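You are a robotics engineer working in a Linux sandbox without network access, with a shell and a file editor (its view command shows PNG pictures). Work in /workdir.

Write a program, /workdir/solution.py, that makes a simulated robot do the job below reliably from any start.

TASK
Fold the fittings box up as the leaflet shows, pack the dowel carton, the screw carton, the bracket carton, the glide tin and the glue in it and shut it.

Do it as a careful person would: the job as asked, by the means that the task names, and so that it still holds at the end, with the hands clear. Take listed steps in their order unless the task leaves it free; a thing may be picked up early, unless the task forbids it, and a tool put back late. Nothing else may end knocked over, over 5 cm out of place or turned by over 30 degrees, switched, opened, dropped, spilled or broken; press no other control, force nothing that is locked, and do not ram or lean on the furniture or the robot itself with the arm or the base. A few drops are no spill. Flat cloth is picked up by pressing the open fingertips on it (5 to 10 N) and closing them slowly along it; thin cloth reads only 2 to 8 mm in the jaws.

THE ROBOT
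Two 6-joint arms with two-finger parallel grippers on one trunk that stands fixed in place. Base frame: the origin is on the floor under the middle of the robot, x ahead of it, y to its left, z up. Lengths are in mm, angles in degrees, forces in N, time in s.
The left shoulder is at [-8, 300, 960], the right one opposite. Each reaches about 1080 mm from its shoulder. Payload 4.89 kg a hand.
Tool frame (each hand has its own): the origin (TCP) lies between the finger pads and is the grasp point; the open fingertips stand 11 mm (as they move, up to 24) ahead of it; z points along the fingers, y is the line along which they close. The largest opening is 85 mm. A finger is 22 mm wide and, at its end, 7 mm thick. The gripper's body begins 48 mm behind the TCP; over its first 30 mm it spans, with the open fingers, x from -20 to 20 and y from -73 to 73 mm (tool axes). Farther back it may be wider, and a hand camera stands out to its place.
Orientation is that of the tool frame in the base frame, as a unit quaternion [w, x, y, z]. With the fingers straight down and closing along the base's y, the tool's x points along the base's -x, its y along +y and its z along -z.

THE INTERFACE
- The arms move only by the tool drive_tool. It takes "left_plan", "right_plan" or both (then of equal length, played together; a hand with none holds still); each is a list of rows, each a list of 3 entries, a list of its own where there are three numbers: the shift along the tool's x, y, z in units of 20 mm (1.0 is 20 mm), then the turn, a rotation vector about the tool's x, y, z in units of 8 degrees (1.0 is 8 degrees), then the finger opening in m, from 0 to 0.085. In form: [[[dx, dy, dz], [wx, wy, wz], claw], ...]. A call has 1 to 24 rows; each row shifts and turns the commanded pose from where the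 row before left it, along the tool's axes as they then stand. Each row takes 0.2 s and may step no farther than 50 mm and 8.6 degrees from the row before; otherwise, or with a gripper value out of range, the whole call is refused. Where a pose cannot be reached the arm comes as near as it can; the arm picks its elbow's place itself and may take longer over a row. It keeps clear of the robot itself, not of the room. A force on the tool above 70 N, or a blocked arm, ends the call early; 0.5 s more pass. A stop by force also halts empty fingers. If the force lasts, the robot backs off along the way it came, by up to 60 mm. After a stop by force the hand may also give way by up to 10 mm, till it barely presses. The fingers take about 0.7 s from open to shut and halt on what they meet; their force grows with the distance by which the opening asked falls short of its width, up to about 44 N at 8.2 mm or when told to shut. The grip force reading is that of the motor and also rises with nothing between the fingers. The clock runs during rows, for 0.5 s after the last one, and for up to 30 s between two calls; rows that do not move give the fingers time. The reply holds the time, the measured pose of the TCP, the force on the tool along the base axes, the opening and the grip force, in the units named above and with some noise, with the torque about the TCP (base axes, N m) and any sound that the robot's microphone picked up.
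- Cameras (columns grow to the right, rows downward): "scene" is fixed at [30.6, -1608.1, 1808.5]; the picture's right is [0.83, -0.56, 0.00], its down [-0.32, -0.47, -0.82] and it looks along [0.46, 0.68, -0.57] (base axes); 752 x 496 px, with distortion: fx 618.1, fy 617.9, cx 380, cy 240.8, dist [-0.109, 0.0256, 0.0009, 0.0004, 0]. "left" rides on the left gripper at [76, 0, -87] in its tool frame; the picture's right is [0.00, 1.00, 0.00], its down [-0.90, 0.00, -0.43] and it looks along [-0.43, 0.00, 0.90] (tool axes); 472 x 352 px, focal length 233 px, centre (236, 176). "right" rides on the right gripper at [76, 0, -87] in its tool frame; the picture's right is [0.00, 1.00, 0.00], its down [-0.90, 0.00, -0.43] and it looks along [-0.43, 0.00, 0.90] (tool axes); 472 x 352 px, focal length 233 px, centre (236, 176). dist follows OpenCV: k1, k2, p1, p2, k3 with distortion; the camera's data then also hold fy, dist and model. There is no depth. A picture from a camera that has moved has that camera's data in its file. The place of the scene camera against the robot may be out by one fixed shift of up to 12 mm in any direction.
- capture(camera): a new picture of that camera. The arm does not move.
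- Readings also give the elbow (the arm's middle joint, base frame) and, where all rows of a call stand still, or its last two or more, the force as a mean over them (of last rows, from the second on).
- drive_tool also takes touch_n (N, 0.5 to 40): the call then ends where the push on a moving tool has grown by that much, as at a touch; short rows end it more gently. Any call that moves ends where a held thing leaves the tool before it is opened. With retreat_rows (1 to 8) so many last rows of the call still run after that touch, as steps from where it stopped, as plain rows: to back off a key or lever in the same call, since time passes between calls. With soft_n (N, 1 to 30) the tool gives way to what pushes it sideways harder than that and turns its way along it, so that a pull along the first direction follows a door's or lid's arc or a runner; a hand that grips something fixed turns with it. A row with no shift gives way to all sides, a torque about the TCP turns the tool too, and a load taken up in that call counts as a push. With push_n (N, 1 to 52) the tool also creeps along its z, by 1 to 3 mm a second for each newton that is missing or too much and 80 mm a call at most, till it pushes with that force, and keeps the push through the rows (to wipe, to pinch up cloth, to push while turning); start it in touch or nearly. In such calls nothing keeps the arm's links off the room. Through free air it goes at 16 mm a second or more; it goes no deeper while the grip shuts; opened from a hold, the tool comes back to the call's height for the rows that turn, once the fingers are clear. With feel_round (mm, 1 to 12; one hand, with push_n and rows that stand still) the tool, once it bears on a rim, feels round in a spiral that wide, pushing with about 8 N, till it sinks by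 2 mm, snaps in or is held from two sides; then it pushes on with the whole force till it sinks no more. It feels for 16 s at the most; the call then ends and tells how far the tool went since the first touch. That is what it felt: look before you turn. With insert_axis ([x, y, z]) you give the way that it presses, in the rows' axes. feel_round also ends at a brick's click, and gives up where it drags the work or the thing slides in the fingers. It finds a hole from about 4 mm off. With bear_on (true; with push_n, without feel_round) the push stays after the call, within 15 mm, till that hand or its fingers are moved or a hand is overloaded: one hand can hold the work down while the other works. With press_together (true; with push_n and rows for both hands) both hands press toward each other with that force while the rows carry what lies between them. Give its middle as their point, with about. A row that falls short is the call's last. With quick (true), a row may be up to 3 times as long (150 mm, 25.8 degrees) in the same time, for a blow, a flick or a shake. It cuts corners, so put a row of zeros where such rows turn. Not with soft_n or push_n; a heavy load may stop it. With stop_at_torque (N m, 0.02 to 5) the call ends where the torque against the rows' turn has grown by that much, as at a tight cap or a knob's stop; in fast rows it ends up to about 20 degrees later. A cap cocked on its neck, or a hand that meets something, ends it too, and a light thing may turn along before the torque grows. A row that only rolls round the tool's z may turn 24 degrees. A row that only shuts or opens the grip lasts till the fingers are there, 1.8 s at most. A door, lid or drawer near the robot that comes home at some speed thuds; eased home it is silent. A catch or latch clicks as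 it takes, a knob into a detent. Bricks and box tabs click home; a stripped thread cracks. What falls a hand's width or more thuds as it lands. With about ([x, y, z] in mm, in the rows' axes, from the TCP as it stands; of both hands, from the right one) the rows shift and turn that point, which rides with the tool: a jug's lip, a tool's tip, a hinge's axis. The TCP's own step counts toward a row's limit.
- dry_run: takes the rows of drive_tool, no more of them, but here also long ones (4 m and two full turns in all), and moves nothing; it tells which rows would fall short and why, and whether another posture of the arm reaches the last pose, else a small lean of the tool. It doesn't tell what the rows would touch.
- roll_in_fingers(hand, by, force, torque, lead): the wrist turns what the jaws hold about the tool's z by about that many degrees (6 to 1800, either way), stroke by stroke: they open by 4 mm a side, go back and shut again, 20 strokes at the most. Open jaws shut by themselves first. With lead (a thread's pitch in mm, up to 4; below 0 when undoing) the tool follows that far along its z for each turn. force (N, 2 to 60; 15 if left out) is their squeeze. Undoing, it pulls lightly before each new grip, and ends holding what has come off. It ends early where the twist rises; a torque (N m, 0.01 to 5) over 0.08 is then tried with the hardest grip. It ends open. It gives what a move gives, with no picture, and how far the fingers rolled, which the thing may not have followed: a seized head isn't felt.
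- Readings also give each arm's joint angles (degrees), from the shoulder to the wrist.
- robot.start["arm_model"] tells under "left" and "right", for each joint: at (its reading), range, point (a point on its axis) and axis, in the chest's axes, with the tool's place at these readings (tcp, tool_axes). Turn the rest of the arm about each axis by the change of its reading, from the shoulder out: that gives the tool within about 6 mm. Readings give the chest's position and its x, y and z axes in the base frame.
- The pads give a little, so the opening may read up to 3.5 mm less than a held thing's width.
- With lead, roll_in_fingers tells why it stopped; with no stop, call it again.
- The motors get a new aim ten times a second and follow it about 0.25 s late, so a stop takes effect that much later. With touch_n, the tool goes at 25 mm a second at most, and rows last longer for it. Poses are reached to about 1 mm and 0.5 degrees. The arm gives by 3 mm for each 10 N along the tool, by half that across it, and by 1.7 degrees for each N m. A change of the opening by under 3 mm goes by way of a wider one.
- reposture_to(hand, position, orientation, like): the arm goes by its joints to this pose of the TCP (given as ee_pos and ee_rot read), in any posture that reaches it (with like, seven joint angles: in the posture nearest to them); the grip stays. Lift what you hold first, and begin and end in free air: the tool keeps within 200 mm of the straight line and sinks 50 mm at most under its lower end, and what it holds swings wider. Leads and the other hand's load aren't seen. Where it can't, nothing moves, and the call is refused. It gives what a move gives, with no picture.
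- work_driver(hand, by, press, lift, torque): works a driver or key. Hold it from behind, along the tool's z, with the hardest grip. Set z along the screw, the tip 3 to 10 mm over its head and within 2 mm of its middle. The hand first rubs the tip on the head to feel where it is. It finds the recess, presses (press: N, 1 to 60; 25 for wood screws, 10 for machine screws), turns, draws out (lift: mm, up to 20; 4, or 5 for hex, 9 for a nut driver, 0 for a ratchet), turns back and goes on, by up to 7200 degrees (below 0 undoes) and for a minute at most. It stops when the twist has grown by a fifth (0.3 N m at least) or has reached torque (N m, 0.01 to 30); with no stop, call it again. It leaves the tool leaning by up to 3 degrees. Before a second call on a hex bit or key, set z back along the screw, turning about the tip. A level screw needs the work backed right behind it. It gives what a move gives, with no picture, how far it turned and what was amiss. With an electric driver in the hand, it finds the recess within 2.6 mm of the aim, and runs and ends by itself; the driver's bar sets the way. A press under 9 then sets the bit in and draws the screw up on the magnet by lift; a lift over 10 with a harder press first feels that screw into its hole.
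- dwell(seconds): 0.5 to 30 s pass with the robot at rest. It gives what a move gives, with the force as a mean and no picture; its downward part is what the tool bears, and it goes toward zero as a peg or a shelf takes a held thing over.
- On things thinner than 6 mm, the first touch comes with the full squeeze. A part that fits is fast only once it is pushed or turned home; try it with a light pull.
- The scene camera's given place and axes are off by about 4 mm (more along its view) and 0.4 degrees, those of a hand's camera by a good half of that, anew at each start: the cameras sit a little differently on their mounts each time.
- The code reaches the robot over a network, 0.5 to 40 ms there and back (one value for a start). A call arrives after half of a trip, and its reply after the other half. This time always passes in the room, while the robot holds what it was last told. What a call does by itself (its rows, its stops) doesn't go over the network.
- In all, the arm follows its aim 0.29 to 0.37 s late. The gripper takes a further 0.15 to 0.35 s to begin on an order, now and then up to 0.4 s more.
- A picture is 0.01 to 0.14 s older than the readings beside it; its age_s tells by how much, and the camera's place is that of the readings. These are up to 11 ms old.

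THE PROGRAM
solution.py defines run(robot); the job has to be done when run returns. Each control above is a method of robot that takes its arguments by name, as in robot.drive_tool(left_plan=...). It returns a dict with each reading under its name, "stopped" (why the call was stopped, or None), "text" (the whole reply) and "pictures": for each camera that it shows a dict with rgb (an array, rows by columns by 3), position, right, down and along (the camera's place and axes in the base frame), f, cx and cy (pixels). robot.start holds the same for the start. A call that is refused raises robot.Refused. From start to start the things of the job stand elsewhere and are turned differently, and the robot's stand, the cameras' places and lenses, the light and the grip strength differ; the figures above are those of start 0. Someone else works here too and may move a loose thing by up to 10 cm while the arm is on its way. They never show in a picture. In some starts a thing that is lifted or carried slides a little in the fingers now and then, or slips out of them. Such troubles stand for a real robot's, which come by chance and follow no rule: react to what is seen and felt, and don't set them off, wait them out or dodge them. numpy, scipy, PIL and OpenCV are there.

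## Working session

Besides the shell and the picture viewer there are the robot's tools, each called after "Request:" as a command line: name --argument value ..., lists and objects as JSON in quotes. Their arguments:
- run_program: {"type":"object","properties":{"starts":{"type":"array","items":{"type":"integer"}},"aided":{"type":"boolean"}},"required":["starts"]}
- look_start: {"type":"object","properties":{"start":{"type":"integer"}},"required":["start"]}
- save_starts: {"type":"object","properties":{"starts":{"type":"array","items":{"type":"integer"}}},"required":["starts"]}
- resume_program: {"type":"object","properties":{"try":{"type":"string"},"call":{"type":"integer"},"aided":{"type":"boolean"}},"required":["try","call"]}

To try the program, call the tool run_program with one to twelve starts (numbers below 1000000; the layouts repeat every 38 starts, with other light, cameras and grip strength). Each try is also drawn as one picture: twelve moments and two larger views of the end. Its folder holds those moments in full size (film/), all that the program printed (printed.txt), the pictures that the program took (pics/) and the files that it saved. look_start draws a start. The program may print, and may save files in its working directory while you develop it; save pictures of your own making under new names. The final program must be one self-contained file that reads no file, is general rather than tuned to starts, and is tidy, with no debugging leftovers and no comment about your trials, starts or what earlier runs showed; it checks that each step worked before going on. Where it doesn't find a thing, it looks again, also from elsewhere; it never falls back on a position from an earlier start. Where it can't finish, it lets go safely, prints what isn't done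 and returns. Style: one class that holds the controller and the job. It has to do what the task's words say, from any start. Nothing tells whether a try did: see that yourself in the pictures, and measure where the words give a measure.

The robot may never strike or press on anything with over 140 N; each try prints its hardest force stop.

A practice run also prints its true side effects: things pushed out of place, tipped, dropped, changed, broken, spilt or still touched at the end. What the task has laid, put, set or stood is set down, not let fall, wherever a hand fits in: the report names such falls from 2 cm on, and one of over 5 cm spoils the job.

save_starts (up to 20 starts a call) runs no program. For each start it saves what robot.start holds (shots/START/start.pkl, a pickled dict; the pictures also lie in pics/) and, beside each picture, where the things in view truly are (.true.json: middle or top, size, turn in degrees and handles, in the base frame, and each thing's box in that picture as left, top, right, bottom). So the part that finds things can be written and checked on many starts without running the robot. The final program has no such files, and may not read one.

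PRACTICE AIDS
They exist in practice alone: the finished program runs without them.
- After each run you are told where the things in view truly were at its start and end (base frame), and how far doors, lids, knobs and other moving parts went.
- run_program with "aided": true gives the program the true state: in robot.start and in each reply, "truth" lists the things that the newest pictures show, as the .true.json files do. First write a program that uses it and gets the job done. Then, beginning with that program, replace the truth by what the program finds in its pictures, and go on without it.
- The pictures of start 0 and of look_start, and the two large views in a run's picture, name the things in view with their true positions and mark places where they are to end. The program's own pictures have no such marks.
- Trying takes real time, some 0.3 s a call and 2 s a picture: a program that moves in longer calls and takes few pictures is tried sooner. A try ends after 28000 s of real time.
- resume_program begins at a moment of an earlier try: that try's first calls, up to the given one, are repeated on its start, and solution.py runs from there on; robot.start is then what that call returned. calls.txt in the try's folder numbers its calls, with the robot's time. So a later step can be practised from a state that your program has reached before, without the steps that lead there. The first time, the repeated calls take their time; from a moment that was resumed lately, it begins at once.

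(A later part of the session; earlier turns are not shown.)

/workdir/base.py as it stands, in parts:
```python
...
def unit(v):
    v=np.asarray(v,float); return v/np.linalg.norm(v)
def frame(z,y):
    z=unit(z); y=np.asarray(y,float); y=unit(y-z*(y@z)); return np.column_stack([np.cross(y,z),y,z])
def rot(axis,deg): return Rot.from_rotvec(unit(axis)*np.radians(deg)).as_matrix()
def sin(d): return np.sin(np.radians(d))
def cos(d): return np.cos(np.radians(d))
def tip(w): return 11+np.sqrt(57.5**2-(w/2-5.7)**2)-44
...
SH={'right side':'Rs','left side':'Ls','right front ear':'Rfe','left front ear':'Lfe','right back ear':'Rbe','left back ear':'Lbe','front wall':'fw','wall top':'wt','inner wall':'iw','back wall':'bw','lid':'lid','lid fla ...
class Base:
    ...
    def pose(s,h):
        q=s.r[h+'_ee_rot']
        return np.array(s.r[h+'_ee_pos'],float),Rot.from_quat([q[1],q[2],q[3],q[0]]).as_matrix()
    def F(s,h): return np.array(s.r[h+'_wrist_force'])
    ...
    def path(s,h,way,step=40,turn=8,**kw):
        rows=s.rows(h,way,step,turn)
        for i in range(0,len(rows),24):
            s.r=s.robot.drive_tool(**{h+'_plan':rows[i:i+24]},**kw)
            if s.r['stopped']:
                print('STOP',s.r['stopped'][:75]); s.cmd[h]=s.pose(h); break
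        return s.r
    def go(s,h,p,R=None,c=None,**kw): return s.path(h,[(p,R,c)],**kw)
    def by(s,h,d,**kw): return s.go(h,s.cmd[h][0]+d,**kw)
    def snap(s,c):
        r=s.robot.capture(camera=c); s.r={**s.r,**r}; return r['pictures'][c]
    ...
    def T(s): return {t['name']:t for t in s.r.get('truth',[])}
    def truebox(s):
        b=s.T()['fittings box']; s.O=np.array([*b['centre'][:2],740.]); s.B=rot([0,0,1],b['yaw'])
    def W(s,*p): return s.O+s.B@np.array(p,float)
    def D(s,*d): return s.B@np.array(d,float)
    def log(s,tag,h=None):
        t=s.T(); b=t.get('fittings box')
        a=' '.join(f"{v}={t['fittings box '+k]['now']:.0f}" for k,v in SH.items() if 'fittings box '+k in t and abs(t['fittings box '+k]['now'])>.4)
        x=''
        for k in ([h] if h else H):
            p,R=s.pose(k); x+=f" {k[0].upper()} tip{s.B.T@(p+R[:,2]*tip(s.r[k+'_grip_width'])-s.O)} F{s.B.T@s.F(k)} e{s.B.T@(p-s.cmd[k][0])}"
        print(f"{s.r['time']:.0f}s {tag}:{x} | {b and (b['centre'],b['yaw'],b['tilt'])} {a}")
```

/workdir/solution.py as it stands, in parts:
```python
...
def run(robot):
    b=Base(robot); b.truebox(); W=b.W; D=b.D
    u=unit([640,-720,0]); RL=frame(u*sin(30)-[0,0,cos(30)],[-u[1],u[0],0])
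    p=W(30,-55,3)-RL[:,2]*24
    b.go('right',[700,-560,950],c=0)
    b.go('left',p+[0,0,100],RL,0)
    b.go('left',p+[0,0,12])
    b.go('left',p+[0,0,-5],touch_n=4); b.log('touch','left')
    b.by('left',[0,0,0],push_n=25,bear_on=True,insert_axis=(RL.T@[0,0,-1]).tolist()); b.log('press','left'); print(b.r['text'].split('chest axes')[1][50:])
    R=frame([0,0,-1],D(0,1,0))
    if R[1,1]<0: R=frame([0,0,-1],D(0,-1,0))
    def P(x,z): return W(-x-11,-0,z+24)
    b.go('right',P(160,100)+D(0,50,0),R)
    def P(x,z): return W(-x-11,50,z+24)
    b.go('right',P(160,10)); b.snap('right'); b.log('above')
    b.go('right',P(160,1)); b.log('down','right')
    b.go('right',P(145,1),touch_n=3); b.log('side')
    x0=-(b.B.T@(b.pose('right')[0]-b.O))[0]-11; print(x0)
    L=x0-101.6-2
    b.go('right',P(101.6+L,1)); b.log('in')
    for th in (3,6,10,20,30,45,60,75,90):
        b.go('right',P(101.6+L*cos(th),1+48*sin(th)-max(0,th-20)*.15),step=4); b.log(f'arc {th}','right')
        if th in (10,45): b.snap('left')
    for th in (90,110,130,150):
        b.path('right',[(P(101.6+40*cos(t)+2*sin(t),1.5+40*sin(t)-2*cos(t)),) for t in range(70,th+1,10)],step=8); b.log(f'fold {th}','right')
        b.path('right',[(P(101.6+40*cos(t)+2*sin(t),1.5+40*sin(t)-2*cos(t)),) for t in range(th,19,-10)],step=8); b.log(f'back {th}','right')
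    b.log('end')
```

Request:
run_program --starts '[10]' --aided true

```text
start 10: the program ran to its end; ended at 48 s after 30 calls; force stops 0; side effects: kit box is still touched; picture: runs/006_start10/film.png
truly, at the start (base frame, mm): fittings box middle [769.0, -367.0, 741.0], turned 175.0 degrees; dowel carton middle [642.0, -113.0, 753.0], turned 96.0 degrees; fittings box inside top [769.0, -368.0, 743.0], turned 175.0 degrees; screw carton middle [662.0, -17.0, 752.0], turned 71.0 degrees; bracket carton middle [939.0, -176.0, 754.0], turned 30.0 degrees; glide tin middle [781.0, -107.0, 751.0], turned 172.0 degrees; glue middle [837.0, -16.0, 750.0], turned -42.0 degrees; fittings box right side middle [642.0, -356.0, 741.0], turned to 0.0 degrees (shut 90.0, open 0.0); fittings box right back ear middle [632.0, -471.0, 741.0], turned to 0.0 degrees (shut 90.0, open 0.0); fittings box right front ear middle [653.0, -238.0, 741.0], turned to -0.0 degrees (shut 90.0, open 0.0); fittings box right lid wing middle [632.0, -587.0, 741.0], turned to 0.0 degrees (shut 90.0, open 0.0); fittings box back wall middle [758.0, -483.0, 741.0], turned to -0.0 degrees (shut 90.0, open 0.0); fittings box front wall middle [779.0, -250.0, 741.0], turned to -0.0 degrees (shut 90.0, open 0.0); fittings box wall top middle [781.0, -222.0, 741.0], turned to -0.0 degrees (shut 90.0, open 0.0); fittings box inner wall middle [784.0, -194.0, 741.0], turned to -0.0 degrees (shut 90.0, open 0.0); fittings box lid middle [749.0, -594.0, 741.0], turned to 0.0 degrees (shut 90.0, open 0.0)
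truly, at the end (base frame, mm): fittings box middle [769.0, -367.0, 741.0], turned 175.0 degrees; screw carton middle [662.0, -17.0, 752.0], turned 71.0 degrees; bracket carton middle [939.0, -176.0, 754.0], turned 30.0 degrees; glide tin middle [781.0, -107.0, 751.0], turned 172.0 degrees; glue middle [837.0, -16.0, 750.0], turned -42.0 degrees; fittings box left side middle [896.0, -379.0, 741.0], turned to 0.0 degrees (shut 90.0, open 0.0); fittings box front wall middle [780.0, -251.0, 741.0], turned to 0.0 degrees (shut 90.0, open 0.0); fittings box left back ear middle [885.0, -494.0, 742.0], turned to 0.0 degrees (shut 90.0, open 0.0); fittings box wall top middle [782.0, -223.0, 742.0], turned to -0.0 degrees (shut 90.0, open 0.0); fittings box right front ear middle [654.0, -239.0, 742.0], turned to 0.0 degrees (shut 90.0, open 0.0); fittings box right side middle [643.0, -356.0, 741.0], turned to 0.0 degrees (shut 90.0, open 0.0); fittings box inner wall middle [785.0, -195.0, 742.0], turned to -0.0 degrees (shut 90.0, open 0.0); fittings box back wall middle [759.0, -484.0, 741.0], turned to 0.0 degrees (shut 90.0, open 0.0); fittings box left front ear middle [906.0, -261.0, 741.0], turned to 0.0 degrees (shut 90.0, open 0.0); fittings box left lid wing middle [865.0, -608.0, 742.0], turned to -0.0 degrees (shut 90.0, open 0.0); box leaflet middle [1104.0, -411.0, 873.0], turned -95.0 degrees
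truly, parts that move: fittings box right side turns from 90 (shut) to 0 (open) degrees: 0 at the start, 0 to 0 on the way, 0 at the end; fittings box right back ear turns from 90 (shut) to 0 (open) degrees: 0 at the start, 0 to 0 on the way, 0 at the end; fittings box right front ear turns from 90 (shut) to 0 (open) degrees: -0 at the start, -0 to -0 on the way, 0 at the end; fittings box right lid wing turns from 90 (shut) to 0 (open) degrees: 0 at the start, 0 to 0 on the way, 0 at the end; fittings box back wall turns from 90 (shut) to 0 (open) degrees: -0 at the start, -0 to -0 on the way, 0 at the end; fittings box front wall turns from 90 (shut) to 0 (open) degrees: -0 at the start, -0 to -0 on the way, 0 at the end; fittings box wall top turns from 90 (shut) to 0 (open) degrees: -0 at the start, -0 to -0 on the way, -0 at the end; fittings box inner wall turns from 90 (shut) to 0 (open) degrees: -0 at the start, -0 to -0 on the way, -0 at the end
e on the tool changed by as much as 
16s side: L tip[ 29.4 -54.7   7.8] F[ 6.6 -4.4 25.1] e[-0.1 -0.2 -0.4] R tip[-169.6   48.3   -0.4] F[1.2 0.  1.4] e[0. 0. 0.] | ([769.0, -367.0, 741.0], 175.0, 0) 
158.6636980386221
17s in: L tip[ 29.4 -54.6   7.8] F[ 5.7 -4.6 24.4] e[-0.1 -0.1 -0.4] R tip[-168.9   49.4    0.3] F[-0.2  0.4  0.1] e[-1.2 -0.5 -0.5] | ([769.0, -367.0, 741.0], 175.0, 0) 
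18s arc 3: R tip[-168.2   49.9    2.8] F[ 0.2  0.6 -0.4] e[-0.6  0.  -0.5] | ([769.0, -367.0, 741.0], 175.0, 0) 
18s arc 6: R tip[-167.5   49.9    4.9] F[ 0.3  0.6 -0.4] e[-0.1 -0.  -0.9] | ([769.0, -367.0, 741.0], 175.0, 0) 
19s arc 10: R tip[-166.8   49.4    7.9] F[-0.1 -1.  -0.5] e[-0.  -0.5 -1.2] | ([769.0, -367.0, 741.0], 175.0, 0) 
20s arc 20: R tip[-164.5   50.    16.4] F[ 0.2 -0.1 -0.1] e[-0.1  0.1 -0.8] | ([769.0, -367.0, 741.0], 175.0, 0) 
21s arc 30: R tip[-160.4   49.3   22.7] F[-0.6 -0.1  0.3] e[-0.1 -0.6 -0.6] | ([769.0, -367.0, 741.0], 175.0, 0) 
23s arc 45: R tip[-151.4   50.1   30.2] F[-1.   0.1  0.1] e[ 0.1  0.2 -0.8] | ([769.0, -367.0, 741.0], 175.0, 0) 
24s arc 60: R tip[-139.9   50.    36.4] F[ 0.4  0.2 -0.1] e[0.2 0.1 0. ] | ([769.0, -367.0, 741.0], 175.0, 0) 
25s arc 75: R tip[-126.6   50.8   38.5] F[-0.5  0.3 -0.1] e[ 0.2  0.9 -0.4] | ([769.0, -367.0, 741.0], 175.0, 0) 
27s arc 90: R tip[-112.6   50.7   37.8] F[-0.5 -0.1 -0.9] e[ 0.   0.8 -0.5] | ([769.0, -367.0, 741.0], 175.0, 0) 
28s fold 90: R tip[-114.8   50.    40.7] F[ 0.7 -0.3 -0.9] e[-0.2  0.1 -0.6] | ([769.0, -367.0, 741.0], 175.0, 0) 
31s back 90: R tip[-150.3   49.7   12.1] F[ 0.1  0.7 -0.4] e[ 0.6 -0.2 -1. ] | ([769.0, -367.0, 741.0], 175.0, 0) 
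33s fold 110: R tip[-100.8   50.    39.2] F[ 0.2 -0.2 -0.8] e[-0.1  0.1 -0.4] | ([769.0, -367.0, 741.0], 175.0, 0) 
36s back 110: R tip[-150.5   50.    12.4] F[-0.2  0.1 -0.5] e[ 0.3  0.1 -0.7] | ([769.0, -367.0, 741.0], 175.0, 0) 
38s fold 130: R tip[-87.8  50.4  32.3] F[0.1 0.1 0.3] e[ 0.6  0.5 -0.9] | ([769.0, -367.0, 741.0], 175.0, 0) 
41s back 130: R tip[-148.8   50.4   12.3] F[-0.2 -0.2  0.1] e[ 2.1  0.5 -0.8] | ([769.0, -367.0, 741.0], 175.0, 0) 
45s fold 150: R tip[-78.   50.5  22.9] F[-0.8 -0.5 -0.5] e[ 1.   0.6 -0.1] | ([769.0, -367.0, 741.0], 175.0, 0) 
48s back 150: R tip[-150.2   50.5   12.4] F[-0.  -0.6  0.1] e[ 0.7  0.6 -0.7] | ([769.0, -367.0, 741.0], 175.0, 0) 
48s end: L tip[ 28.9 -54.2   7.6] F[ 4.3 -2.3 24. ] e[-0.5  0.3 -0.6] R tip[-150.2   50.5   12.4] F[-0.  -0.6  0.1] e[ 0.7  0.6 -0.7] | ([769.0, -367.0, 741.0], 175.0, 0)
```

```bash
cd /workdir; head -14 $(ls -d runs/* | tail -1)/printed.txt
```

```text
STOP stopped in row 1 (left hand): the force on the tool changed by as much as w
8s touch: L tip[ 29.7 -54.6   8. ] F[ 0.4 -1.2  1.1] e[0. 0. 0.] | ([769.0, -367.0, 741.0], 175.0, 0) 
9s press: L tip[ 29.6 -54.7   7.8] F[ 1.  -1.   9.8] e[ 0.  -0.1 -0.3] | ([769.0, -367.0, 741.0], 175.0, 0) 
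03, 0.0001, 1.0]]
14s above: L tip[ 29.4 -54.7   7.8] F[ 5.9 -4.  23.9] e[-0.1 -0.2 -0.4] R tip[-171.3   48.4    7.9] F[-0.6 -0.3 -0.5] e[-0.3 -1.5 -1.9] | ([769.0, -367.0, 741.0], 175.0, 0) 
15s down: R tip[-171.5   47.8   -0.3] F[-0.9  0.3  2.1] e[-0.5 -2.1 -1.1] | ([769.0, -367.0, 741.0], 175.0, 0) 
STOP stopped in row 1 (right hand): the force on the tool changed by as much as 
16s side: L tip[ 29.4 -54.7   7.8] F[ 6.6 -4.4 25.1] e[-0.1 -0.2 -0.4] R tip[-169.6   48.3   -0.4] F[1.2 0.  1.4] e[0. 0. 0.] | ([769.0, -367.0, 741.0], 175.0, 0) 
158.6636980386221
17s in: L tip[ 29.4 -54.6   7.8] F[ 5.7 -4.6 24.4] e[-0.1 -0.1 -0.4] R tip[-168.9   49.4    0.3] F[-0.2  0.4  0.1] e[-1.2 -0.5 -0.5] | ([769.0, -367.0, 741.0], 175.0, 0) 
18s arc 3: R tip[-168.2   49.9    2.8] F[ 0.2  0.6 -0.4] e[-0.6  0.  -0.5] | ([769.0, -367.0, 741.0], 175.0, 0) 
18s arc 6: R tip[-167.5   49.9    4.9] F[ 0.3  0.6 -0.4] e[-0.1 -0.  -0.9] | ([769.0, -367.0, 741.0], 175.0, 0) 
19s arc 10: R tip[-166.8   49.4    7.9] F[-0.1 -1.  -0.5] e[-0.  -0.5 -1.2] | ([769.0, -367.0, 741.0], 175.0, 0) 
20s arc 20: R tip[-164.5   50.    16.4] F[ 0.2 -0.1 -0.1] e[-0.1  0.1 -0.8] | ([769.0, -367.0, 741.0], 175.0, 0) 
```

```bash
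cd /workdir; cat >> base.py <<'E'
    def fine(s,h,p,R=None,c=None,tol=.4,**kw):
        R=s.cmd[h][1] if R is None else R
        s.go(h,p,R,c,**kw)
        for i in range(3):
            if s.r['stopped'] or np.linalg.norm(s.pose(h)[0]-p)<tol: break
            s.cmd[h]=s.pose(h); s.go(h,p,R)
E
python3 - <<'E'
s=open('/workdir/solution.py').read()
a=s.index("    b.go('right',P(160,10))"); e=s.index("    for th in (3,6")
s=s[:a]+'''    b.fine('right',P(156,5)); b.snap('right'); b.log('above','right')
    b.go('right',P(156,1)); b.log('down','right')
    for x in np.arange(154,140,-1):
        b.go('right',P(x,1)); b.log(f'in {x}','right')
        if np.linalg.norm(b.F('right')[:2])>5: break
    L=x-101.6
'''+s[e:]
open('/workdir/solution.py','w').write(s)
E
```

```text
(no output)
```

Request:
run_program --starts '[10]' --aided true

```text
start 10: the program ran to its end; ended at 51 s after 35 calls; force stops 0; side effects: kit box is still touched; picture: runs/007_start10/film.png
truly, at the start (base frame, mm): fittings box middle [769.0, -367.0, 741.0], turned 175.0 degrees; dowel carton middle [642.0, -113.0, 753.0], turned 96.0 degrees; fittings box inside top [769.0, -368.0, 743.0], turned 175.0 degrees; screw carton middle [662.0, -17.0, 752.0], turned 71.0 degrees; bracket carton middle [939.0, -176.0, 754.0], turned 30.0 degrees; glide tin middle [781.0, -107.0, 751.0], turned 172.0 degrees; glue middle [837.0, -16.0, 750.0], turned -42.0 degrees; fittings box right side middle [642.0, -356.0, 741.0], turned to 0.0 degrees (shut 90.0, open 0.0); fittings box right back ear middle [632.0, -471.0, 741.0], turned to 0.0 degrees (shut 90.0, open 0.0); fittings box right front ear middle [653.0, -238.0, 741.0], turned to -0.0 degrees (shut 90.0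, open 0.0); fittings box right lid wing middle [632.0, -587.0, 741.0], turned to 0.0 degrees (shut 90.0, open 0.0); fittings box back wall middle [758.0, -483.0, 741.0], turned to -0.0 degrees (shut 90.0, open 0.0); fittings box front wall middle [779.0, -250.0, 741.0], turned to -0.0 degrees (shut 90.0, open 0.0); fittings box wall top middle [781.0, -222.0, 741.0], turned to -0.0 degrees (shut 90.0, open 0.0); fittings box inner wall middle [784.0, -194.0, 741.0], turned to -0.0 degrees (shut 90.0, open 0.0); fittings box lid middle [749.0, -594.0, 741.0], turned to 0.0 degrees (shut 90.0, open 0.0)
truly, at the end (base frame, mm): fittings box middle [769.0, -368.0, 741.0], turned 175.0 degrees; screw carton middle [662.0, -17.0, 752.0], turned 71.0 degrees; bracket carton middle [939.0, -176.0, 754.0], turned 30.0 degrees; glide tin middle [781.0, -107.0, 751.0], turned 172.0 degrees; glue middle [837.0, -16.0, 750.0], turned -42.0 degrees; fittings box left side middle [895.0, -380.0, 741.0], turned to 0.0 degrees (shut 90.0, open 0.0); fittings box front wall middle [780.0, -252.0, 742.0], turned to 0.0 degrees (shut 90.0, open 0.0); fittings box left back ear middle [884.0, -496.0, 742.0], turned to 0.0 degrees (shut 90.0, open 0.0); fittings box wall top middle [783.0, -224.0, 742.0], turned to -0.0 degrees (shut 90.0, open 0.0); fittings box right front ear middle [654.0, -239.0, 742.0], turned to 0.0 degrees (shut 90.0, open 0.0); fittings box right side middle [643.0, -356.0, 741.0], turned to 0.0 degrees (shut 90.0, open 0.0); fittings box inner wall middle [785.0, -196.0, 742.0], turned to -0.0 degrees (shut 90.0, open 0.0); fittings box back wall middle [758.0, -484.0, 741.0], turned to 0.0 degrees (shut 90.0, open 0.0); fittings box left front ear middle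 [906.0, -263.0, 741.0], turned to 0.0 degrees (shut 90.0, open 0.0); box leaflet middle [1104.0, -411.0, 873.0], turned -95.0 degrees; fittings box left lid wing middle [863.0, -610.0, 742.0], turned to -0.0 degrees (shut 90.0, open 0.0)
truly, parts that move: fittings box right side turns from 90 (shut) to 0 (open) degrees: 0 at the start, 0 to 0 on the way, 0 at the end; fittings box right back ear turns from 90 (shut) to 0 (open) degrees: 0 at the start, 0 to 0 on the way, 0 at the end; fittings box right front ear turns from 90 (shut) to 0 (open) degrees: -0 at the start, -0 to -0 on the way, 0 at the end; fittings box right lid wing turns from 90 (shut) to 0 (open) degrees: 0 at the start, 0 to 0 on the way, 0 at the end; fittings box back wall turns from 90 (shut) to 0 (open) degrees: -0 at the start, -0 to -0 on the way, 0 at the end; fittings box front wall turns from 90 (shut) to 0 (open) degrees: -0 at the start, -0 to -0 on the way, 0 at the end; fittings box wall top turns from 90 (shut) to 0 (open) degrees: -0 at the start, -0 to -0 on the way, -0 at the end; fittings box inner wall turns from 90 (shut) to 0 (open) degrees: -0 at the start, -0 to -0 on the way, -0 at the end
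] | ([769.0, -367.0, 741.0], 175.0, 0) 
18s in 152: R tip[-162.5   48.8    0.9] F[-0.6 -0.7 -0.4] e[ 0.3 -1.2  0.1] | ([769.0, -367.0, 741.0], 175.0, 0) 
19s in 151: R tip[-162.3   48.8    2. ] F[-3.2 -0.8 -1.2] e[-0.4 -1.2  1.2] | ([769.0, -367.0, 741.0], 175.0, 0) Ls=1
20s in 150: R tip[-162.1   49.4    1.5] F[-6.6 -0.6  1.1] e[-1.  -0.6  0.7] | ([769.0, -367.0, 741.0], 175.0, 0) Ls=1
21s arc 3: R tip[-161.5   50.1    3.5] F[-5.4  1.5 -0.9] e[-0.5  0.1  0.2] | ([769.0, -368.0, 741.0], 175.0, 0) Ls=3
22s arc 6: R tip[-161.1   50.2    5.8] F[-4.9  1.7 -0.2] e[-0.3  0.2 -0. ] | ([769.0, -368.0, 741.0], 175.0, 0) Ls=6
22s arc 10: R tip[-161.    50.     8.8] F[-5.1  0.6 -2.7] e[-0.7 -0.  -0.3] | ([768.0, -368.0, 741.0], 175.0, 0) Ls=8
24s arc 20: R tip[-157.4   49.4   17.8] F[ 0.8  0.3 -0.6] e[ 0.6 -0.6  0.6] | ([768.0, -368.0, 741.0], 175.0, 0) 
25s arc 30: R tip[-153.1   50.    24.3] F[0.2 0.2 0.2] e[1.3 0.  1. ] | ([768.0, -368.0, 741.0], 175.0, 0) 
26s arc 45: R tip[-145.9   49.6   32.5] F[ 0.5 -0.2 -0.8] e[ 0.7 -0.4  1.5] | ([768.0, -368.0, 741.0], 175.0, 0) 
27s arc 60: R tip[-135.    49.2   37.9] F[-0.4  0.6 -0.2] e[ 1.7 -0.8  1.5] | ([768.0, -368.0, 741.0], 175.0, 0) 
28s arc 75: R tip[-124.6   49.3   40.5] F[-0.1 -0.  -0.7] e[ 0.4 -0.7  1.6] | ([768.0, -368.0, 741.0], 175.0, 0) 
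30s arc 90: R tip[-111.2   48.7   38.7] F[ 0.6 -0.   0. ] e[ 1.2 -1.3  0.4] | ([769.0, -368.0, 741.0], 175.0, 0) 
31s fold 90: R tip[-114.1   48.7   42.4] F[-0.5 -0.1 -0.3] e[ 0.3 -1.3  1.1] | ([769.0, -368.0, 741.0], 175.0, 0) 
33s back 90: R tip[-150.5   49.4   13.9] F[-0.1  0.4 -0.7] e[ 0.2 -0.6  0.8] | ([769.0, -368.0, 741.0], 175.0, 0) 
36s fold 110: R tip[-100.5   48.8   41. ] F[-0.3 -0.2 -0.5] e[ 0.2 -1.2  1.4] | ([769.0, -368.0, 741.0], 175.0, 0) 
38s back 110: R tip[-150.    49.2   14. ] F[ 0.2  0.8 -0.2] e[ 0.7 -0.8  0.9] | ([769.0, -368.0, 741.0], 175.0, 0) 
41s fold 130: R tip[-87.7  49.   35.1] F[-0.1 -0.  -1.3] e[ 0.6 -1.   1.9] | ([769.0, -368.0, 741.0], 175.0, 0) 
44s back 130: R tip[-150.6   49.3   12.9] F[ 0.4 -0.2 -0.4] e[ 0.1 -0.8 -0.2] | ([769.0, -368.0, 741.0], 175.0, 0) 
47s fold 150: R tip[-78.4  49.   23.5] F[ 0.6 -0.3  0.5] e[ 0.4 -1.   0.5] | ([769.0, -368.0, 741.0], 175.0, 0) 
51s back 150: R tip[-150.1   50.1   13.9] F[0.1 0.6 0.9] e[0.6 0.1 0.8] | ([769.0, -368.0, 741.0], 175.0, 0) 
51s end: L tip[ 29.4 -53.7   7.6] F[ 3.8 -2.3 24.5] e[-0.3  0.9 -0.6] R tip[-150.1   50.1   13.9] F[0.1 0.6 0.9] e[0.6 0.1 0.8] | ([769.0, -368.0, 741.0], 175.0, 0)
```

```bash
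cd /workdir; head -18 $(ls -d runs/* | tail -1)/printed.txt
```

```text
STOP stopped in row 1 (left hand): the force on the tool changed by as much as w
8s touch: L tip[ 29.9 -54.7   8.1] F[0.3 1.  1.3] e[0. 0. 0.] | ([769.0, -367.0, 741.0], 175.0, 0) 
8s press: L tip[ 29.8 -54.8   7.8] F[ 1.8 -1.9  8.7] e[ 0.  -0.1 -0.3] | ([769.0, -367.0, 741.0], 175.0, 0) 
03, 0.0001, 1.0]]
15s above: R tip[-166.7   49.7    4.7] F[-0.  -1.  -0.3] e[ 0.1 -0.4 -0.1] | ([769.0, -367.0, 741.0], 175.0, 0) 
16s down: R tip[-166.6   48.9    1.4] F[ 0.2 -0.9  0.9] e[ 0.2 -1.2  0.6] | ([769.0, -367.0, 741.0], 175.0, 0) 
17s in 154: R tip[-164.5   49.4    1.2] F[-1.  -0.3 -0.1] e[ 0.4 -0.6  0.4] | ([769.0, -367.0, 741.0], 175.0, 0) 
18s in 153: R tip[-162.7   48.7    1.1] F[-0.3  0.4 -0.1] e[ 1.1 -1.3  0.3] | ([769.0, -367.0, 741.0], 175.0, 0) 
18s in 152: R tip[-162.5   48.8    0.9] F[-0.6 -0.7 -0.4] e[ 0.3 -1.2  0.1] | ([769.0, -367.0, 741.0], 175.0, 0) 
19s in 151: R tip[-162.3   48.8    2. ] F[-3.2 -0.8 -1.2] e[-0.4 -1.2  1.2] | ([769.0, -367.0, 741.0], 175.0, 0) Ls=1
20s in 150: R tip[-162.1   49.4    1.5] F[-6.6 -0.6  1.1] e[-1.  -0.6  0.7] | ([769.0, -367.0, 741.0], 175.0, 0) Ls=1
21s arc 3: R tip[-161.5   50.1    3.5] F[-5.4  1.5 -0.9] e[-0.5  0.1  0.2] | ([769.0, -368.0, 741.0], 175.0, 0) Ls=3
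22s arc 6: R tip[-161.1   50.2    5.8] F[-4.9  1.7 -0.2] e[-0.3  0.2 -0. ] | ([769.0, -368.0, 741.0], 175.0, 0) Ls=6
22s arc 10: R tip[-161.    50.     8.8] F[-5.1  0.6 -2.7] e[-0.7 -0.  -0.3] | ([768.0, -368.0, 741.0], 175.0, 0) Ls=8
24s arc 20: R tip[-157.4   49.4   17.8] F[ 0.8  0.3 -0.6] e[ 0.6 -0.6  0.6] | ([768.0, -368.0, 741.0], 175.0, 0) 
25s arc 30: R tip[-153.1   50.    24.3] F[0.2 0.2 0.2] e[1.3 0.  1. ] | ([768.0, -368.0, 741.0], 175.0, 0) 
26s arc 45: R tip[-145.9   49.6   32.5] F[ 0.5 -0.2 -0.8] e[ 0.7 -0.4  1.5] | ([768.0, -368.0, 741.0], 175.0, 0) 
27s arc 60: R tip[-135.    49.2   37.9] F[-0.4  0.6 -0.2] e[ 1.7 -0.8  1.5] | ([768.0, -368.0, 741.0], 175.0, 0) 
```

```bash
cd /workdir; cat >> base.py <<'E'
    def feel(s,h,way,**kw):
        return s.path(h,list(way)+[(way[-1][0],)]*3,**kw)
    def hold(s,h,p,R,n=45):
        p=p-R[:,2]*24
        s.go(h,p+[0,0,100],R,0); s.fine(h,p+[0,0,12]); s.go(h,p+[0,0,-5],touch_n=4)
        s.path(h,[(s.cmd[h][0],)]*4,push_n=n,bear_on=True,insert_axis=(R.T@[0,0,-1]).tolist())
E
cat > solution.py <<'E'
import sys,os
sys.path.insert(0,'/workdir')
from base import *
def run(robot):
    b=Base(robot); b.truebox(); W=b.W; D=b.D
    u=unit([640,-720,0]); RL=frame(u*sin(30)-[0,0,cos(30)],[-u[1],u[0],0])
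    b.go('right',[700,-560,950],c=0)
    b.hold('left',W(30,0,3),RL,45)
    R=frame([0,0,-1],D(0,1,0))
    if R[1,1]<0: R=frame([0,0,-1],D(0,-1,0))
    def P(x,z): return W(-x-11,0,z+24)
    b.go('right',P(160,100),R)
    b.fine('right',P(154,3)); b.snap('right'); b.log('above')
    for x in np.arange(153,140,-1):
        b.go('right',P(x,0.5)); 
        if np.linalg.norm(b.F('right')[:2])>14: break
    b.log(f'in {x}','right')
    L=x-101.6
    for th in (3,6,10,15,20,25,30,40,50,60):
        b.feel('right',[(P(101.6+L*cos(th),.5+L*sin(th)),)],step=3); b.log(f'arc {th}','right')
    b.go('right',P(160,60),step=5); b.log('off','right')
    b.go('right',P(160,2)); b.snap('right')
    for th in (60,90,110,130,150):
        b.feel('right',[(P(101.6+40*cos(t)+2*sin(t),1.5+40*sin(t)-2*cos(t)),) for t in range(10,th+1,10)],step=8); b.log(f'fold {th}','right')
        b.path('right',[(P(101.6+40*cos(t)+2*sin(t),1.5+40*sin(t)-2*cos(t)),) for t in range(th,9,-10)]+[(P(160,3),)],step=8); b.log(f'back {th}','right')
    b.r=robot.dwell(seconds=20); b.log('end')
E
```

```text
(no output)
```

Request:
run_program --starts '[10]' --aided true

```text
start 10: the program ran to its end; ended at 98 s after 42 calls; force stops 0; side effects: kit box is still touched; picture: runs/008_start10/film.png
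truly, at the start (base frame, mm): fittings box middle [769.0, -367.0, 741.0], turned 175.0 degrees; dowel carton middle [642.0, -113.0, 753.0], turned 96.0 degrees; fittings box inside top [769.0, -368.0, 743.0], turned 175.0 degrees; screw carton middle [662.0, -17.0, 752.0], turned 71.0 degrees; bracket carton middle [939.0, -176.0, 754.0], turned 30.0 degrees; glide tin middle [781.0, -107.0, 751.0], turned 172.0 degrees; glue middle [837.0, -16.0, 750.0], turned -42.0 degrees; fittings box right side middle [642.0, -356.0, 741.0], turned to 0.0 degrees (shut 90.0, open 0.0); fittings box right back ear middle [632.0, -471.0, 741.0], turned to 0.0 degrees (shut 90.0, open 0.0); fittings box right front ear middle [653.0, -238.0, 741.0], turned to -0.0 degrees (shut 90.0, open 0.0); fittings box right lid wing middle [632.0, -587.0, 741.0], turned to 0.0 degrees (shut 90.0, open 0.0); fittings box back wall middle [758.0, -483.0, 741.0], turned to -0.0 degrees (shut 90.0, open 0.0); fittings box front wall middle [779.0, -250.0, 741.0], turned to -0.0 degrees (shut 90.0, open 0.0); fittings box wall top middle [781.0, -222.0, 741.0], turned to -0.0 degrees (shut 90.0, open 0.0); fittings box inner wall middle [784.0, -194.0, 741.0], turned to -0.0 degrees (shut 90.0, open 0.0); fittings box lid middle [749.0, -594.0, 741.0], turned to 0.0 degrees (shut 90.0, open 0.0)
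truly, at the end (base frame, mm): fittings box middle [771.0, -369.0, 741.0], turned 175.0 degrees; dowel carton middle [642.0, -113.0, 753.0], turned 96.0 degrees; fittings box inside top [771.0, -371.0, 743.0], turned 175.0 degrees; screw carton middle [662.0, -17.0, 752.0], turned 71.0 degrees; bracket carton middle [939.0, -176.0, 754.0], turned 30.0 degrees; glide tin middle [781.0, -107.0, 751.0], turned 172.0 degrees; glue middle [837.0, -16.0, 750.0], turned -42.0 degrees; fittings box left side middle [878.0, -379.0, 766.0], turned to 75.9 degrees (shut 90.0, open 0.0); fittings box right side middle [645.0, -358.0, 742.0], turned to 0.1 degrees (shut 90.0, open 0.0); fittings box front wall middle [781.0, -253.0, 742.0], turned to 0.0 degrees (shut 90.0, open 0.0); fittings box left front ear middle [890.0, -262.0, 765.0], turned to -3.7 degrees (shut 90.0, open 0.0); fittings box left back ear middle [869.0, -495.0, 765.0], turned to -3.6 degrees (shut 90.0, open 0.0); fittings box back wall middle [760.0, -486.0, 741.0], turned to 0.1 degrees (shut 90.0, open 0.0); fittings box right front ear middle [655.0, -241.0, 742.0], turned to 0.0 degrees (shut 90.0, open 0.0); fittings box wall top middle [784.0, -225.0, 742.0], turned to -0.0 degrees (shut 90.0, open 0.0); fittings box right back ear middle [634.0, -474.0, 742.0], turned to 0.1 degrees (shut 90.0, open 0.0)
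truly, parts that move: fittings box right side turns from 90 (shut) to 0 (open) degrees: 0 at the start, 0 to 0.1 on the way, 0.1 at the end; fittings box right back ear turns from 90 (shut) to 0 (open) degrees: 0 at the start, 0 to 0.1 on the way, 0.1 at the end; fittings box right front ear turns from 90 (shut) to 0 (open) degrees: -0 at the start, -0 to -0 on the way, 0 at the end; fittings box right lid wing turns from 90 (shut) to 0 (open) degrees: 0 at the start, 0 to 0 on the way, 0 at the end; fittings box back wall turns from 90 (shut) to 0 (open) degrees: -0 at the start, -0 to 0.1 on the way, 0.1 at the end; fittings box front wall turns from 90 (shut) to 0 (open) degrees: -0 at the start, -0 to -0 on the way, 0 at the end; fittings box wall top turns from 90 (shut) to 0 (open) degrees: -0 at the start, -0 to -0 on the way, -0 at the end; fittings box inner wall turns from 90 (shut) to 0 (open) degrees: -0 at the start, -0 to -0 on the way, -0 at the end
.0], 175.0, 0) Ls=7
27s arc 10: R tip[-162.1    0.8    9.7] F[-13.1  -0.5  -1.8] e[-2.6  0.8  1.2] | ([770.0, -368.0, 741.0], 175.0, 0) Ls=11
29s arc 15: R tip[-161.5    1.    13.2] F[-11.9   0.4  -3.7] e[-2.9  1.   0.6] | ([770.0, -368.0, 741.0], 175.0, 0) Ls=15
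30s arc 20: R tip[-159.7    1.    18.8] F[-13.3   0.7   0.3] e[-2.3  1.   2.3] | ([770.0, -368.0, 741.0], 175.0, 0) Ls=21
32s arc 25: R tip[-158.3    1.    22. ] F[-11.6   0.4   0.7] e[-2.5  1.   1.7] | ([770.0, -368.0, 741.0], 175.0, 0) Ls=26
34s arc 30: R tip[-156.7    1.    25.6] F[-10.5   1.4   0.1] e[-2.8  1.   1.6] | ([770.0, -368.0, 741.0], 175.0, 0) Ls=30
35s arc 40: R tip[-147.8   -0.8   31.2] F[-0.6  0.7 -0.5] e[ 0.9 -0.8  0.4] | ([770.0, -368.0, 741.0], 175.0, 0) Ls=12
37s arc 50: R tip[-142.4   -0.    37.1] F[-0.3 -0.   0.3] e[ 0.5 -0.   0.5] | ([770.0, -368.0, 741.0], 175.0, 0) Ls=12
39s arc 60: R tip[-135.6   -0.2   41.7] F[ 0.1 -0.2  0.3] e[ 0.6 -0.2  0.4] | ([770.0, -368.0, 741.0], 175.0, 0) Ls=12
41s off: R tip[-168.8    0.7   60.5] F[ 0.2  0.1 -0.4] e[2.1 0.7 0.7] | ([770.0, -369.0, 741.0], 175.0, 0) Ls=12
45s fold 60: R tip[-134.7    0.3   37.8] F[-5.7 -1.6  3.2] e[-0.3  0.4  2.9] | ([770.0, -369.0, 741.0], 175.0, 0) Ls=66
47s back 60: R tip[-168.6    0.7    3.1] F[ 0.1 -0.7 -0.2] e[2.3 0.7 0.3] | ([770.0, -369.0, 741.0], 175.0, 0) Ls=32
51s fold 90: R tip[-113.6   -0.    41.9] F[-3.3 -0.3 -0.8] e[ 1.  -0.   0.6] | ([770.0, -369.0, 741.0], 175.0, 0) Ls=92
54s back 90: R tip[-169.     2.     2.8] F[ 0.3 -0.4 -0.5] e[1.9 2.  0. ] | ([770.0, -369.0, 741.0], 175.0, 0) Ls=46
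58s fold 110: R tip[-100.4    0.5   40.1] F[-4.6 -0.1  0.1] e[0.4 0.5 0.5] | ([770.0, -369.0, 741.0], 175.0, 0) Ls=111
61s back 110: R tip[-168.6    0.5    3.5] F[ 0.4 -0.3 -0.8] e[2.2 0.5 0.7] | ([770.0, -369.0, 741.0], 175.0, 0) Ls=57
65s fold 130: R tip[-87.9   0.6  35.5] F[-4.  -0.5  1.3] e[0.4 0.6 2.3] | ([770.0, -369.0, 741.0], 175.0, 0) Ls=129
69s back 130: R tip[-169.    -0.2    3.3] F[-0.4 -0.4  0.6] e[ 1.9 -0.2  0.5] | ([770.0, -369.0, 741.0], 175.0, 0) Ls=67
74s fold 150: R tip[-80.7   0.8  28.2] F[-8.4 -1.6  6.7] e[-1.5  0.9  5.2] | ([770.0, -369.0, 741.0], 175.0, 0) Ls=142 Lfe=-16 Lbe=-16
78s back 150: R tip[-168.4    0.2    3.5] F[ 0.1 -0.8  0.3] e[2.4 0.2 0.7] | ([770.0, -369.0, 741.0], 175.0, 0) Ls=76 Lfe=-4 Lbe=-4
98s end: L tip[26.9  2.6  7.8] F[ 5.4 -4.5 42.8] e[-1.7  2.3 -0.6] R tip[-168.5    0.3    3.6] F[-0.9  0.3 -0.3] e[2.3 0.3 0.8] | ([771.0, -369.0, 741.0], 175.0, 0) Ls=76 Lfe=-4 Lbe=-4
```

```bash
cd /workdir; head -8 $(ls -d runs/* | tail -1)/printed.txt
```

```text
STOP stopped in row 1 (left hand): the force on the tool changed by as much as w
18s above: L tip[28.2  0.9  7.4] F[ 10.7 -10.6  42.5] e[-0.6  0.7 -0.8] R tip[-164.7   -0.3    2.9] F[-0.5  0.3 -0.1] e[ 0.3 -0.2  0.1] | ([770.0, -368.0, 741.0], 175.0, 0) 
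23s in 149: R tip[-163.1    0.7    2.3] F[-16.1  -0.4   0.5] e[-2.8  0.7  2. ] | ([770.0, -368.0, 741.0], 175.0, 0) Ls=2
24s arc 3: R tip[-162.9    0.7    3.8] F[-12.    0.4  -0.4] e[-2.7  0.7  1. ] | ([770.0, -368.0, 741.0], 175.0, 0) Ls=4
26s arc 6: R tip[-162.5    0.7    6.1] F[-11.1  -0.5  -1.2] e[-2.5  0.8  0.8] | ([770.0, -368.0, 741.0], 175.0, 0) Ls=7
27s arc 10: R tip[-162.1    0.8    9.7] F[-13.1  -0.5  -1.8] e[-2.6  0.8  1.2] | ([770.0, -368.0, 741.0], 175.0, 0) Ls=11
29s arc 15: R tip[-161.5    1.    13.2] F[-11.9   0.4  -3.7] e[-2.9  1.   0.6] | ([770.0, -368.0, 741.0], 175.0, 0) Ls=15
30s arc 20: R tip[-159.7    1.    18.8] F[-13.3   0.7   0.3] e[-2.3  1.   2.3] | ([770.0, -368.0, 741.0], 175.0, 0) Ls=21
```

```bash
cd /workdir; cat > dev.py <<'E'
from base import *
# name: parent, pivot(x,y), axis, centre
PAN={'Rs':(None,(101.5,0),(0,-1),(126.7,0)),'Ls':(None,(-101.5,0),(0,1),(-126.7,0)),
 'Rfe':('Rs',(127.2,-88.1),(-1,0),None),'Lfe':('Ls',(-127.2,-88.1),(-1,0),None),'Rbe':('Rs',(127.2,88.2),(1,0),None),'Lbe':('Ls',(-127.2,88.2),(1,0),None),
 'fw':(None,(0,-91.5),(-1,0),None),'wt':('fw',(0,-141.5),(-1,0),None),'iw':('wt',(0,-148.3),(-1,0),None),
 'bw':(None,(0,91.5),(1,0),None),'lid':('bw',(0,141.5),(1,0),None),'flap':('lid',(0,314.5),(1,0),None),
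 'Rw':('lid',(97.2,228),(0,-1),None),'Lw':('lid',(-97.2,228),(0,1),None)}
def panel(n,ang):
    if n is None: return np.eye(3),np.zeros(3)
    par,pv,ax,_=PAN[n]; R,t=panel(par,ang); pv=np.array([*pv,1.5]); Ri=rot([*ax,0],ang.get(n,0))
    return R@Ri,t+R@(pv-Ri@pv)
ITEMS=['dowel carton','screw carton','bracket carton','glide tin','glue']
BASE={'left':np.array([60,420.]),'right':np.array([60,-420.])}
UP=np.array([0,0,1.])
class Dev(Base):
    def truebox(s):
        t=s.T(); ang={v:t['fittings box '+k]['now'] for k,v in SH.items() if 'fittings box '+k in t}
        A=[[0,0]];Bw=[t['fittings box']['centre'][:2]]
        for k,v in SH.items():
            if v in ang:
                par=PAN[v][0]; ok=True
                while par: ok&=(par in ang or getattr(s,'flat',False)); par=PAN[par][0]
                if not ok: continue
                R,tt=panel(PAN[v][0],ang); A.append((R@[*PAN[v][1],1.5]+tt)[:2]); Bw.append(t['fittings box '+k]['pivot'][:2])
        A=np.array(A)@[1,1j]; Bw=np.array(Bw)@[1,1j]
        yaw=np.angle(((Bw-Bw.mean())*np.conj(A-A.mean())).sum()) if len(A)>3 else np.radians(t['fittings box']['yaw'])
        o=Bw.mean()-A.mean()*np.exp(1j*yaw)
        s.O=np.array([o.real,o.imag,740.]); s.B=rot([0,0,1],np.degrees(yaw)); s.yaw=np.degrees(yaw)%360
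        print('box',s.O,round(s.yaw,2),len(A))
    def grasp_frame(s,h,p,dirs):
        u=p[:2]-BASE[h]; d=np.linalg.norm(u); u=np.r_[u/d,0]
        a=max([np.array([cos(y+k),sin(y+k),0]) for y in dirs for k in (0,180)],key=lambda a:a@u)
        t=np.clip((d-880)/3.6/max(a@u,.5),0,45)
        return frame(a*sin(t)-UP*cos(t),np.cross(UP,a)),np.degrees(np.arctan2(a[1],a[0])),t
    def move_item(s,it,to,yaw=None,z=0):
        h='right'; p=np.array(it['centre'],float); n=it['name']
        dirs=[it['yaw']]+([it['yaw']+90] if 'carton' in n else [it['yaw']+k for k in range(20,180,20)] if 'tin' in n else [])
        R,a,t=s.grasp_frame(h,p,dirs)
        w=it['size'][1] if abs(cos(a-it['yaw']))>.7 else it['size'][0]
        if n=='glue': p=p-12*np.array([cos(it['yaw']),sin(it['yaw']),0])*0
        g=np.array([p[0],p[1],740+4+11*sin(t)])-R[:,2]*tip(w)+UP*0+np.r_[R[:2,2],0]*10
        s.path(h,[(np.r_[s.cmd[h][0][:2],850],),(g+UP*60,R,min(85,w+24)),(g,)],step=45)
        s.go(h,g,c=0); print(n,w,s.r['right_grip_width'],round(t))
        u=np.array(to)-BASE[h]; a2=np.degrees(np.arctan2(u[1],u[0])) if yaw is None else yaw
        Q=rot(UP,a2-a); g2=np.r_[to,p[2]+z]+Q@(g-p)
        s.path(h,[(g+UP*(40+z),)],step=20); s.r=s.robot.dwell(seconds=2); print(' weight',s.F(h))
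        s.path(h,[(g2+UP*40,Q@R),(g2+UP*10,),(g2+UP*4,),(g2+UP*1,)],step=45)
        s.path(h,[(g2+UP*1,None,min(85,w+20)),(g2+UP*60,)],step=30)
E
cat > solution.py <<'E'
import sys,os
sys.path.insert(0,'/workdir')
from dev import *
def run(robot):
    b=Dev(robot); b.flat=True; b.truebox(); W=b.W; D=b.D
    t=b.T()
    b.go('left',[500,250,1000],c=0)
    for n,to in zip(ITEMS,[(660,-1000),(750,-960),(830,-900),(660,-880),(750,-850)]):
        b.move_item(t[n],to)
    # drag
    h='right'
    R=frame(-UP,D(0,-1,0))
    b.go(h,W(0,40,60),R,85); b.fine(h,W(0,40,22)); b.go(h,W(0,40,5),touch_n=3); b.log('touch',h)
    Q=rot(UP,180-b.yaw); p=np.array([730,-160,b.cmd[h][0][2]])+Q@D(0,40,0)
    b.path(h,[(b.cmd[h][0],)]*3,push_n=10); b.log('push',h)
    b.go(h,p,Q@R,step=15,push_n=10); b.log('drag',h)
    b.by(h,UP*200); b.snap(h); b.truebox()
    b.snap('scene')
E
```

```text
(no output)
```

Request:
run_program --starts '[10]' --aided true

```text
start 10: the program ran to its end; ended at 102 s after 43 calls; force stops 0; side effects: none; picture: runs/009_start10/film.png
truly, at the start (base frame, mm): fittings box middle [769.0, -367.0, 741.0], turned 175.0 degrees; dowel carton middle [642.0, -113.0, 753.0], turned 96.0 degrees; fittings box inside top [769.0, -368.0, 743.0], turned 175.0 degrees; screw carton middle [662.0, -17.0, 752.0], turned 71.0 degrees; bracket carton middle [939.0, -176.0, 754.0], turned 30.0 degrees; glide tin middle [781.0, -107.0, 751.0], turned 172.0 degrees; glue middle [837.0, -16.0, 750.0], turned -42.0 degrees; fittings box right side middle [642.0, -356.0, 741.0], turned to 0.0 degrees (shut 90.0, open 0.0); fittings box right back ear middle [632.0, -471.0, 741.0], turned to 0.0 degrees (shut 90.0, open 0.0); fittings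 box right front ear middle [653.0, -238.0, 741.0], turned to -0.0 degrees (shut 90.0, open 0.0); fittings box right lid wing middle [632.0, -587.0, 741.0], turned to 0.0 degrees (shut 90.0, open 0.0); fittings box back wall middle [758.0, -483.0, 741.0], turned to -0.0 degrees (shut 90.0, open 0.0); fittings box front wall middle [779.0, -250.0, 741.0], turned to -0.0 degrees (shut 90.0, open 0.0); fittings box wall top middle [781.0, -222.0, 741.0], turned to -0.0 degrees (shut 90.0, open 0.0); fittings box inner wall middle [784.0, -194.0, 741.0], turned to -0.0 degrees (shut 90.0, open 0.0); fittings box lid middle [749.0, -594.0, 741.0], turned to 0.0 degrees (shut 90.0, open 0.0)
truly, at the end (base frame, mm): fittings box middle [748.0, -242.0, 741.0], turned 175.0 degrees; dowel carton middle [662.0, -1001.0, 753.0], turned 46.0 degrees; fittings box inside top [748.0, -244.0, 743.0], turned 175.0 degrees; screw carton middle [752.0, -960.0, 752.0], turned -38.0 degrees; bracket carton middle [829.0, -899.0, 754.0], turned -32.0 degrees; glide tin middle [663.0, -773.0, 751.0], turned 136.0 degrees; glue middle [752.0, -852.0, 750.0], turned -32.0 degrees; fittings box front wall middle [759.0, -126.0, 742.0], turned to 0.1 degrees (shut 90.0, open 0.0); fittings box wall top middle [762.0, -97.0, 742.0], turned to 0.0 degrees (shut 90.0, open 0.0); fittings box right side middle [622.0, -230.0, 742.0], turned to 0.2 degrees (shut 90.0, open 0.0); fittings box right front ear middle [633.0, -113.0, 742.0], turned to 0.0 degrees (shut 90.0, open 0.0); fittings box inner wall middle [765.0, -70.0, 742.0], turned to 0.0 degrees (shut 90.0, open 0.0); fittings box left side middle [875.0, -254.0, 742.0], turned to 0.3 degrees (shut 90.0, open 0.0); fittings box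 back wall middle [738.0, -358.0, 741.0], turned to -0.0 degrees (shut 90.0, open 0.0); fittings box left front ear middle [885.0, -137.0, 742.0], turned to 0.0 degrees (shut 90.0, open 0.0); fittings box right back ear middle [612.0, -346.0, 742.0], turned to 0.3 degrees (shut 90.0, open 0.0)
truly, parts that move: fittings box right side turns from 90 (shut) to 0 (open) degrees: 0 at the start, 0 to 0.2 on the way, 0.2 at the end; fittings box right back ear turns from 90 (shut) to 0 (open) degrees: 0 at the start, 0 to 0.3 on the way, 0.3 at the end; fittings box right front ear turns from 90 (shut) to 0 (open) degrees: -0 at the start, -0 to -0 on the way, 0 at the end; fittings box right lid wing turns from 90 (shut) to 0 (open) degrees: 0 at the start, 0 to 0 on the way, 0 at the end; fittings box back wall turns from 90 (shut) to 0 (open) degrees: -0 at the start, -0 to -0 on the way, -0 at the end; fittings box front wall turns from 90 (shut) to 0 (open) degrees: -0 at the start, -0 to 0.1 on the way, 0.1 at the end; fittings box wall top turns from 90 (shut) to 0 (open) degrees: -0 at the start, -0 to -0 on the way, 0 at the end; fittings box inner wall turns from 90 (shut) to 0 (open) degrees: -0 at the start, -0 to -0 on the way, 0 at the end
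box [ 768.8 -366.8  740. ] 174.95 10
dowel carton 66.0 64.5 0
 weight [-0.3  0.6  0.3]
screw carton 40.0 40.0 0
 weight [-0.1  0.3 -0.9]
bracket carton 44.0 43.2 9
 weight [ 0.4 -0.3  0.2]
glide tin 43.0 42.6 0
 weight [-0.2 -0.4 -0.5]
STOP stopped in row 21 (right hand): the held thing left the tool; the commanded
glue 34.0 34.2 0
 weight [ 0.1  0.8 -1.2]
STOP stopped in row 1 (right hand): the force on the tool changed by as much as 
96s touch: R tip[-0.1 40.2  2.8] F[0.8 1.  1.2] e[0. 0. 0.] | ([769.0, -367.0, 741.0], 175.0, 0) 
97s push: R tip[-0.1 40.1  2.6] F[ 3.3  0.8 10.3] e[ 0.  -0.1 -0.2] | ([769.0, -367.0, 741.0], 175.0, 0) 
101s drag: R tip[  52.2 -161.1    2.2] F[-0.2  2.9  8.5] e[-1.1  1.5 -1. ] | ([749.0, -242.0, 741.0], 175.0, 0) 
box [ 748.4 -241.9  740. ] 174.69 10
```

```bash
cd /workdir; tail -12 runs/009_start10/calls.txt; cat > solution.py <<'E'
import sys,os
sys.path.insert(0,'/workdir')
from dev import *
def run(robot):
    b=Dev(robot); b.flat=True; b.truebox(); W=b.W; D=b.D
    h='right'; b.claw[h]=85; b.claw['left']=0
    for n,step in ((10,4),(25,4),(25,12),(40,8)):
        b.path(h,[(b.cmd[h][0],)]*4,push_n=n); b.log('push',h)
        for k in range(2):
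            b.by(h,[-5,25,0],step=step,push_n=n); b.log(f'drag {n} {step}',h)
    for k in range(3):
        b.go(h,b.cmd[h][0],rot(UP,5)@b.cmd[h][1],turn=1,push_n=30); b.log('turn',h); print(b.r['right_torque']); b.truebox()
    b.by(h,UP*200); b.snap(h); b.truebox()
E
```

```text
32 85.5 s drive_tool
33 87.8 s drive_tool
34 91.7 s drive_tool
35 93.3 s drive_tool
36 94.1 s drive_tool
37 94.9 s drive_tool
38 96.2 s drive_tool
39 97.4 s drive_tool
40 100.8 s drive_tool
41 102.4 s drive_tool
42 102.4 s capture
43 102.4 s capture
```

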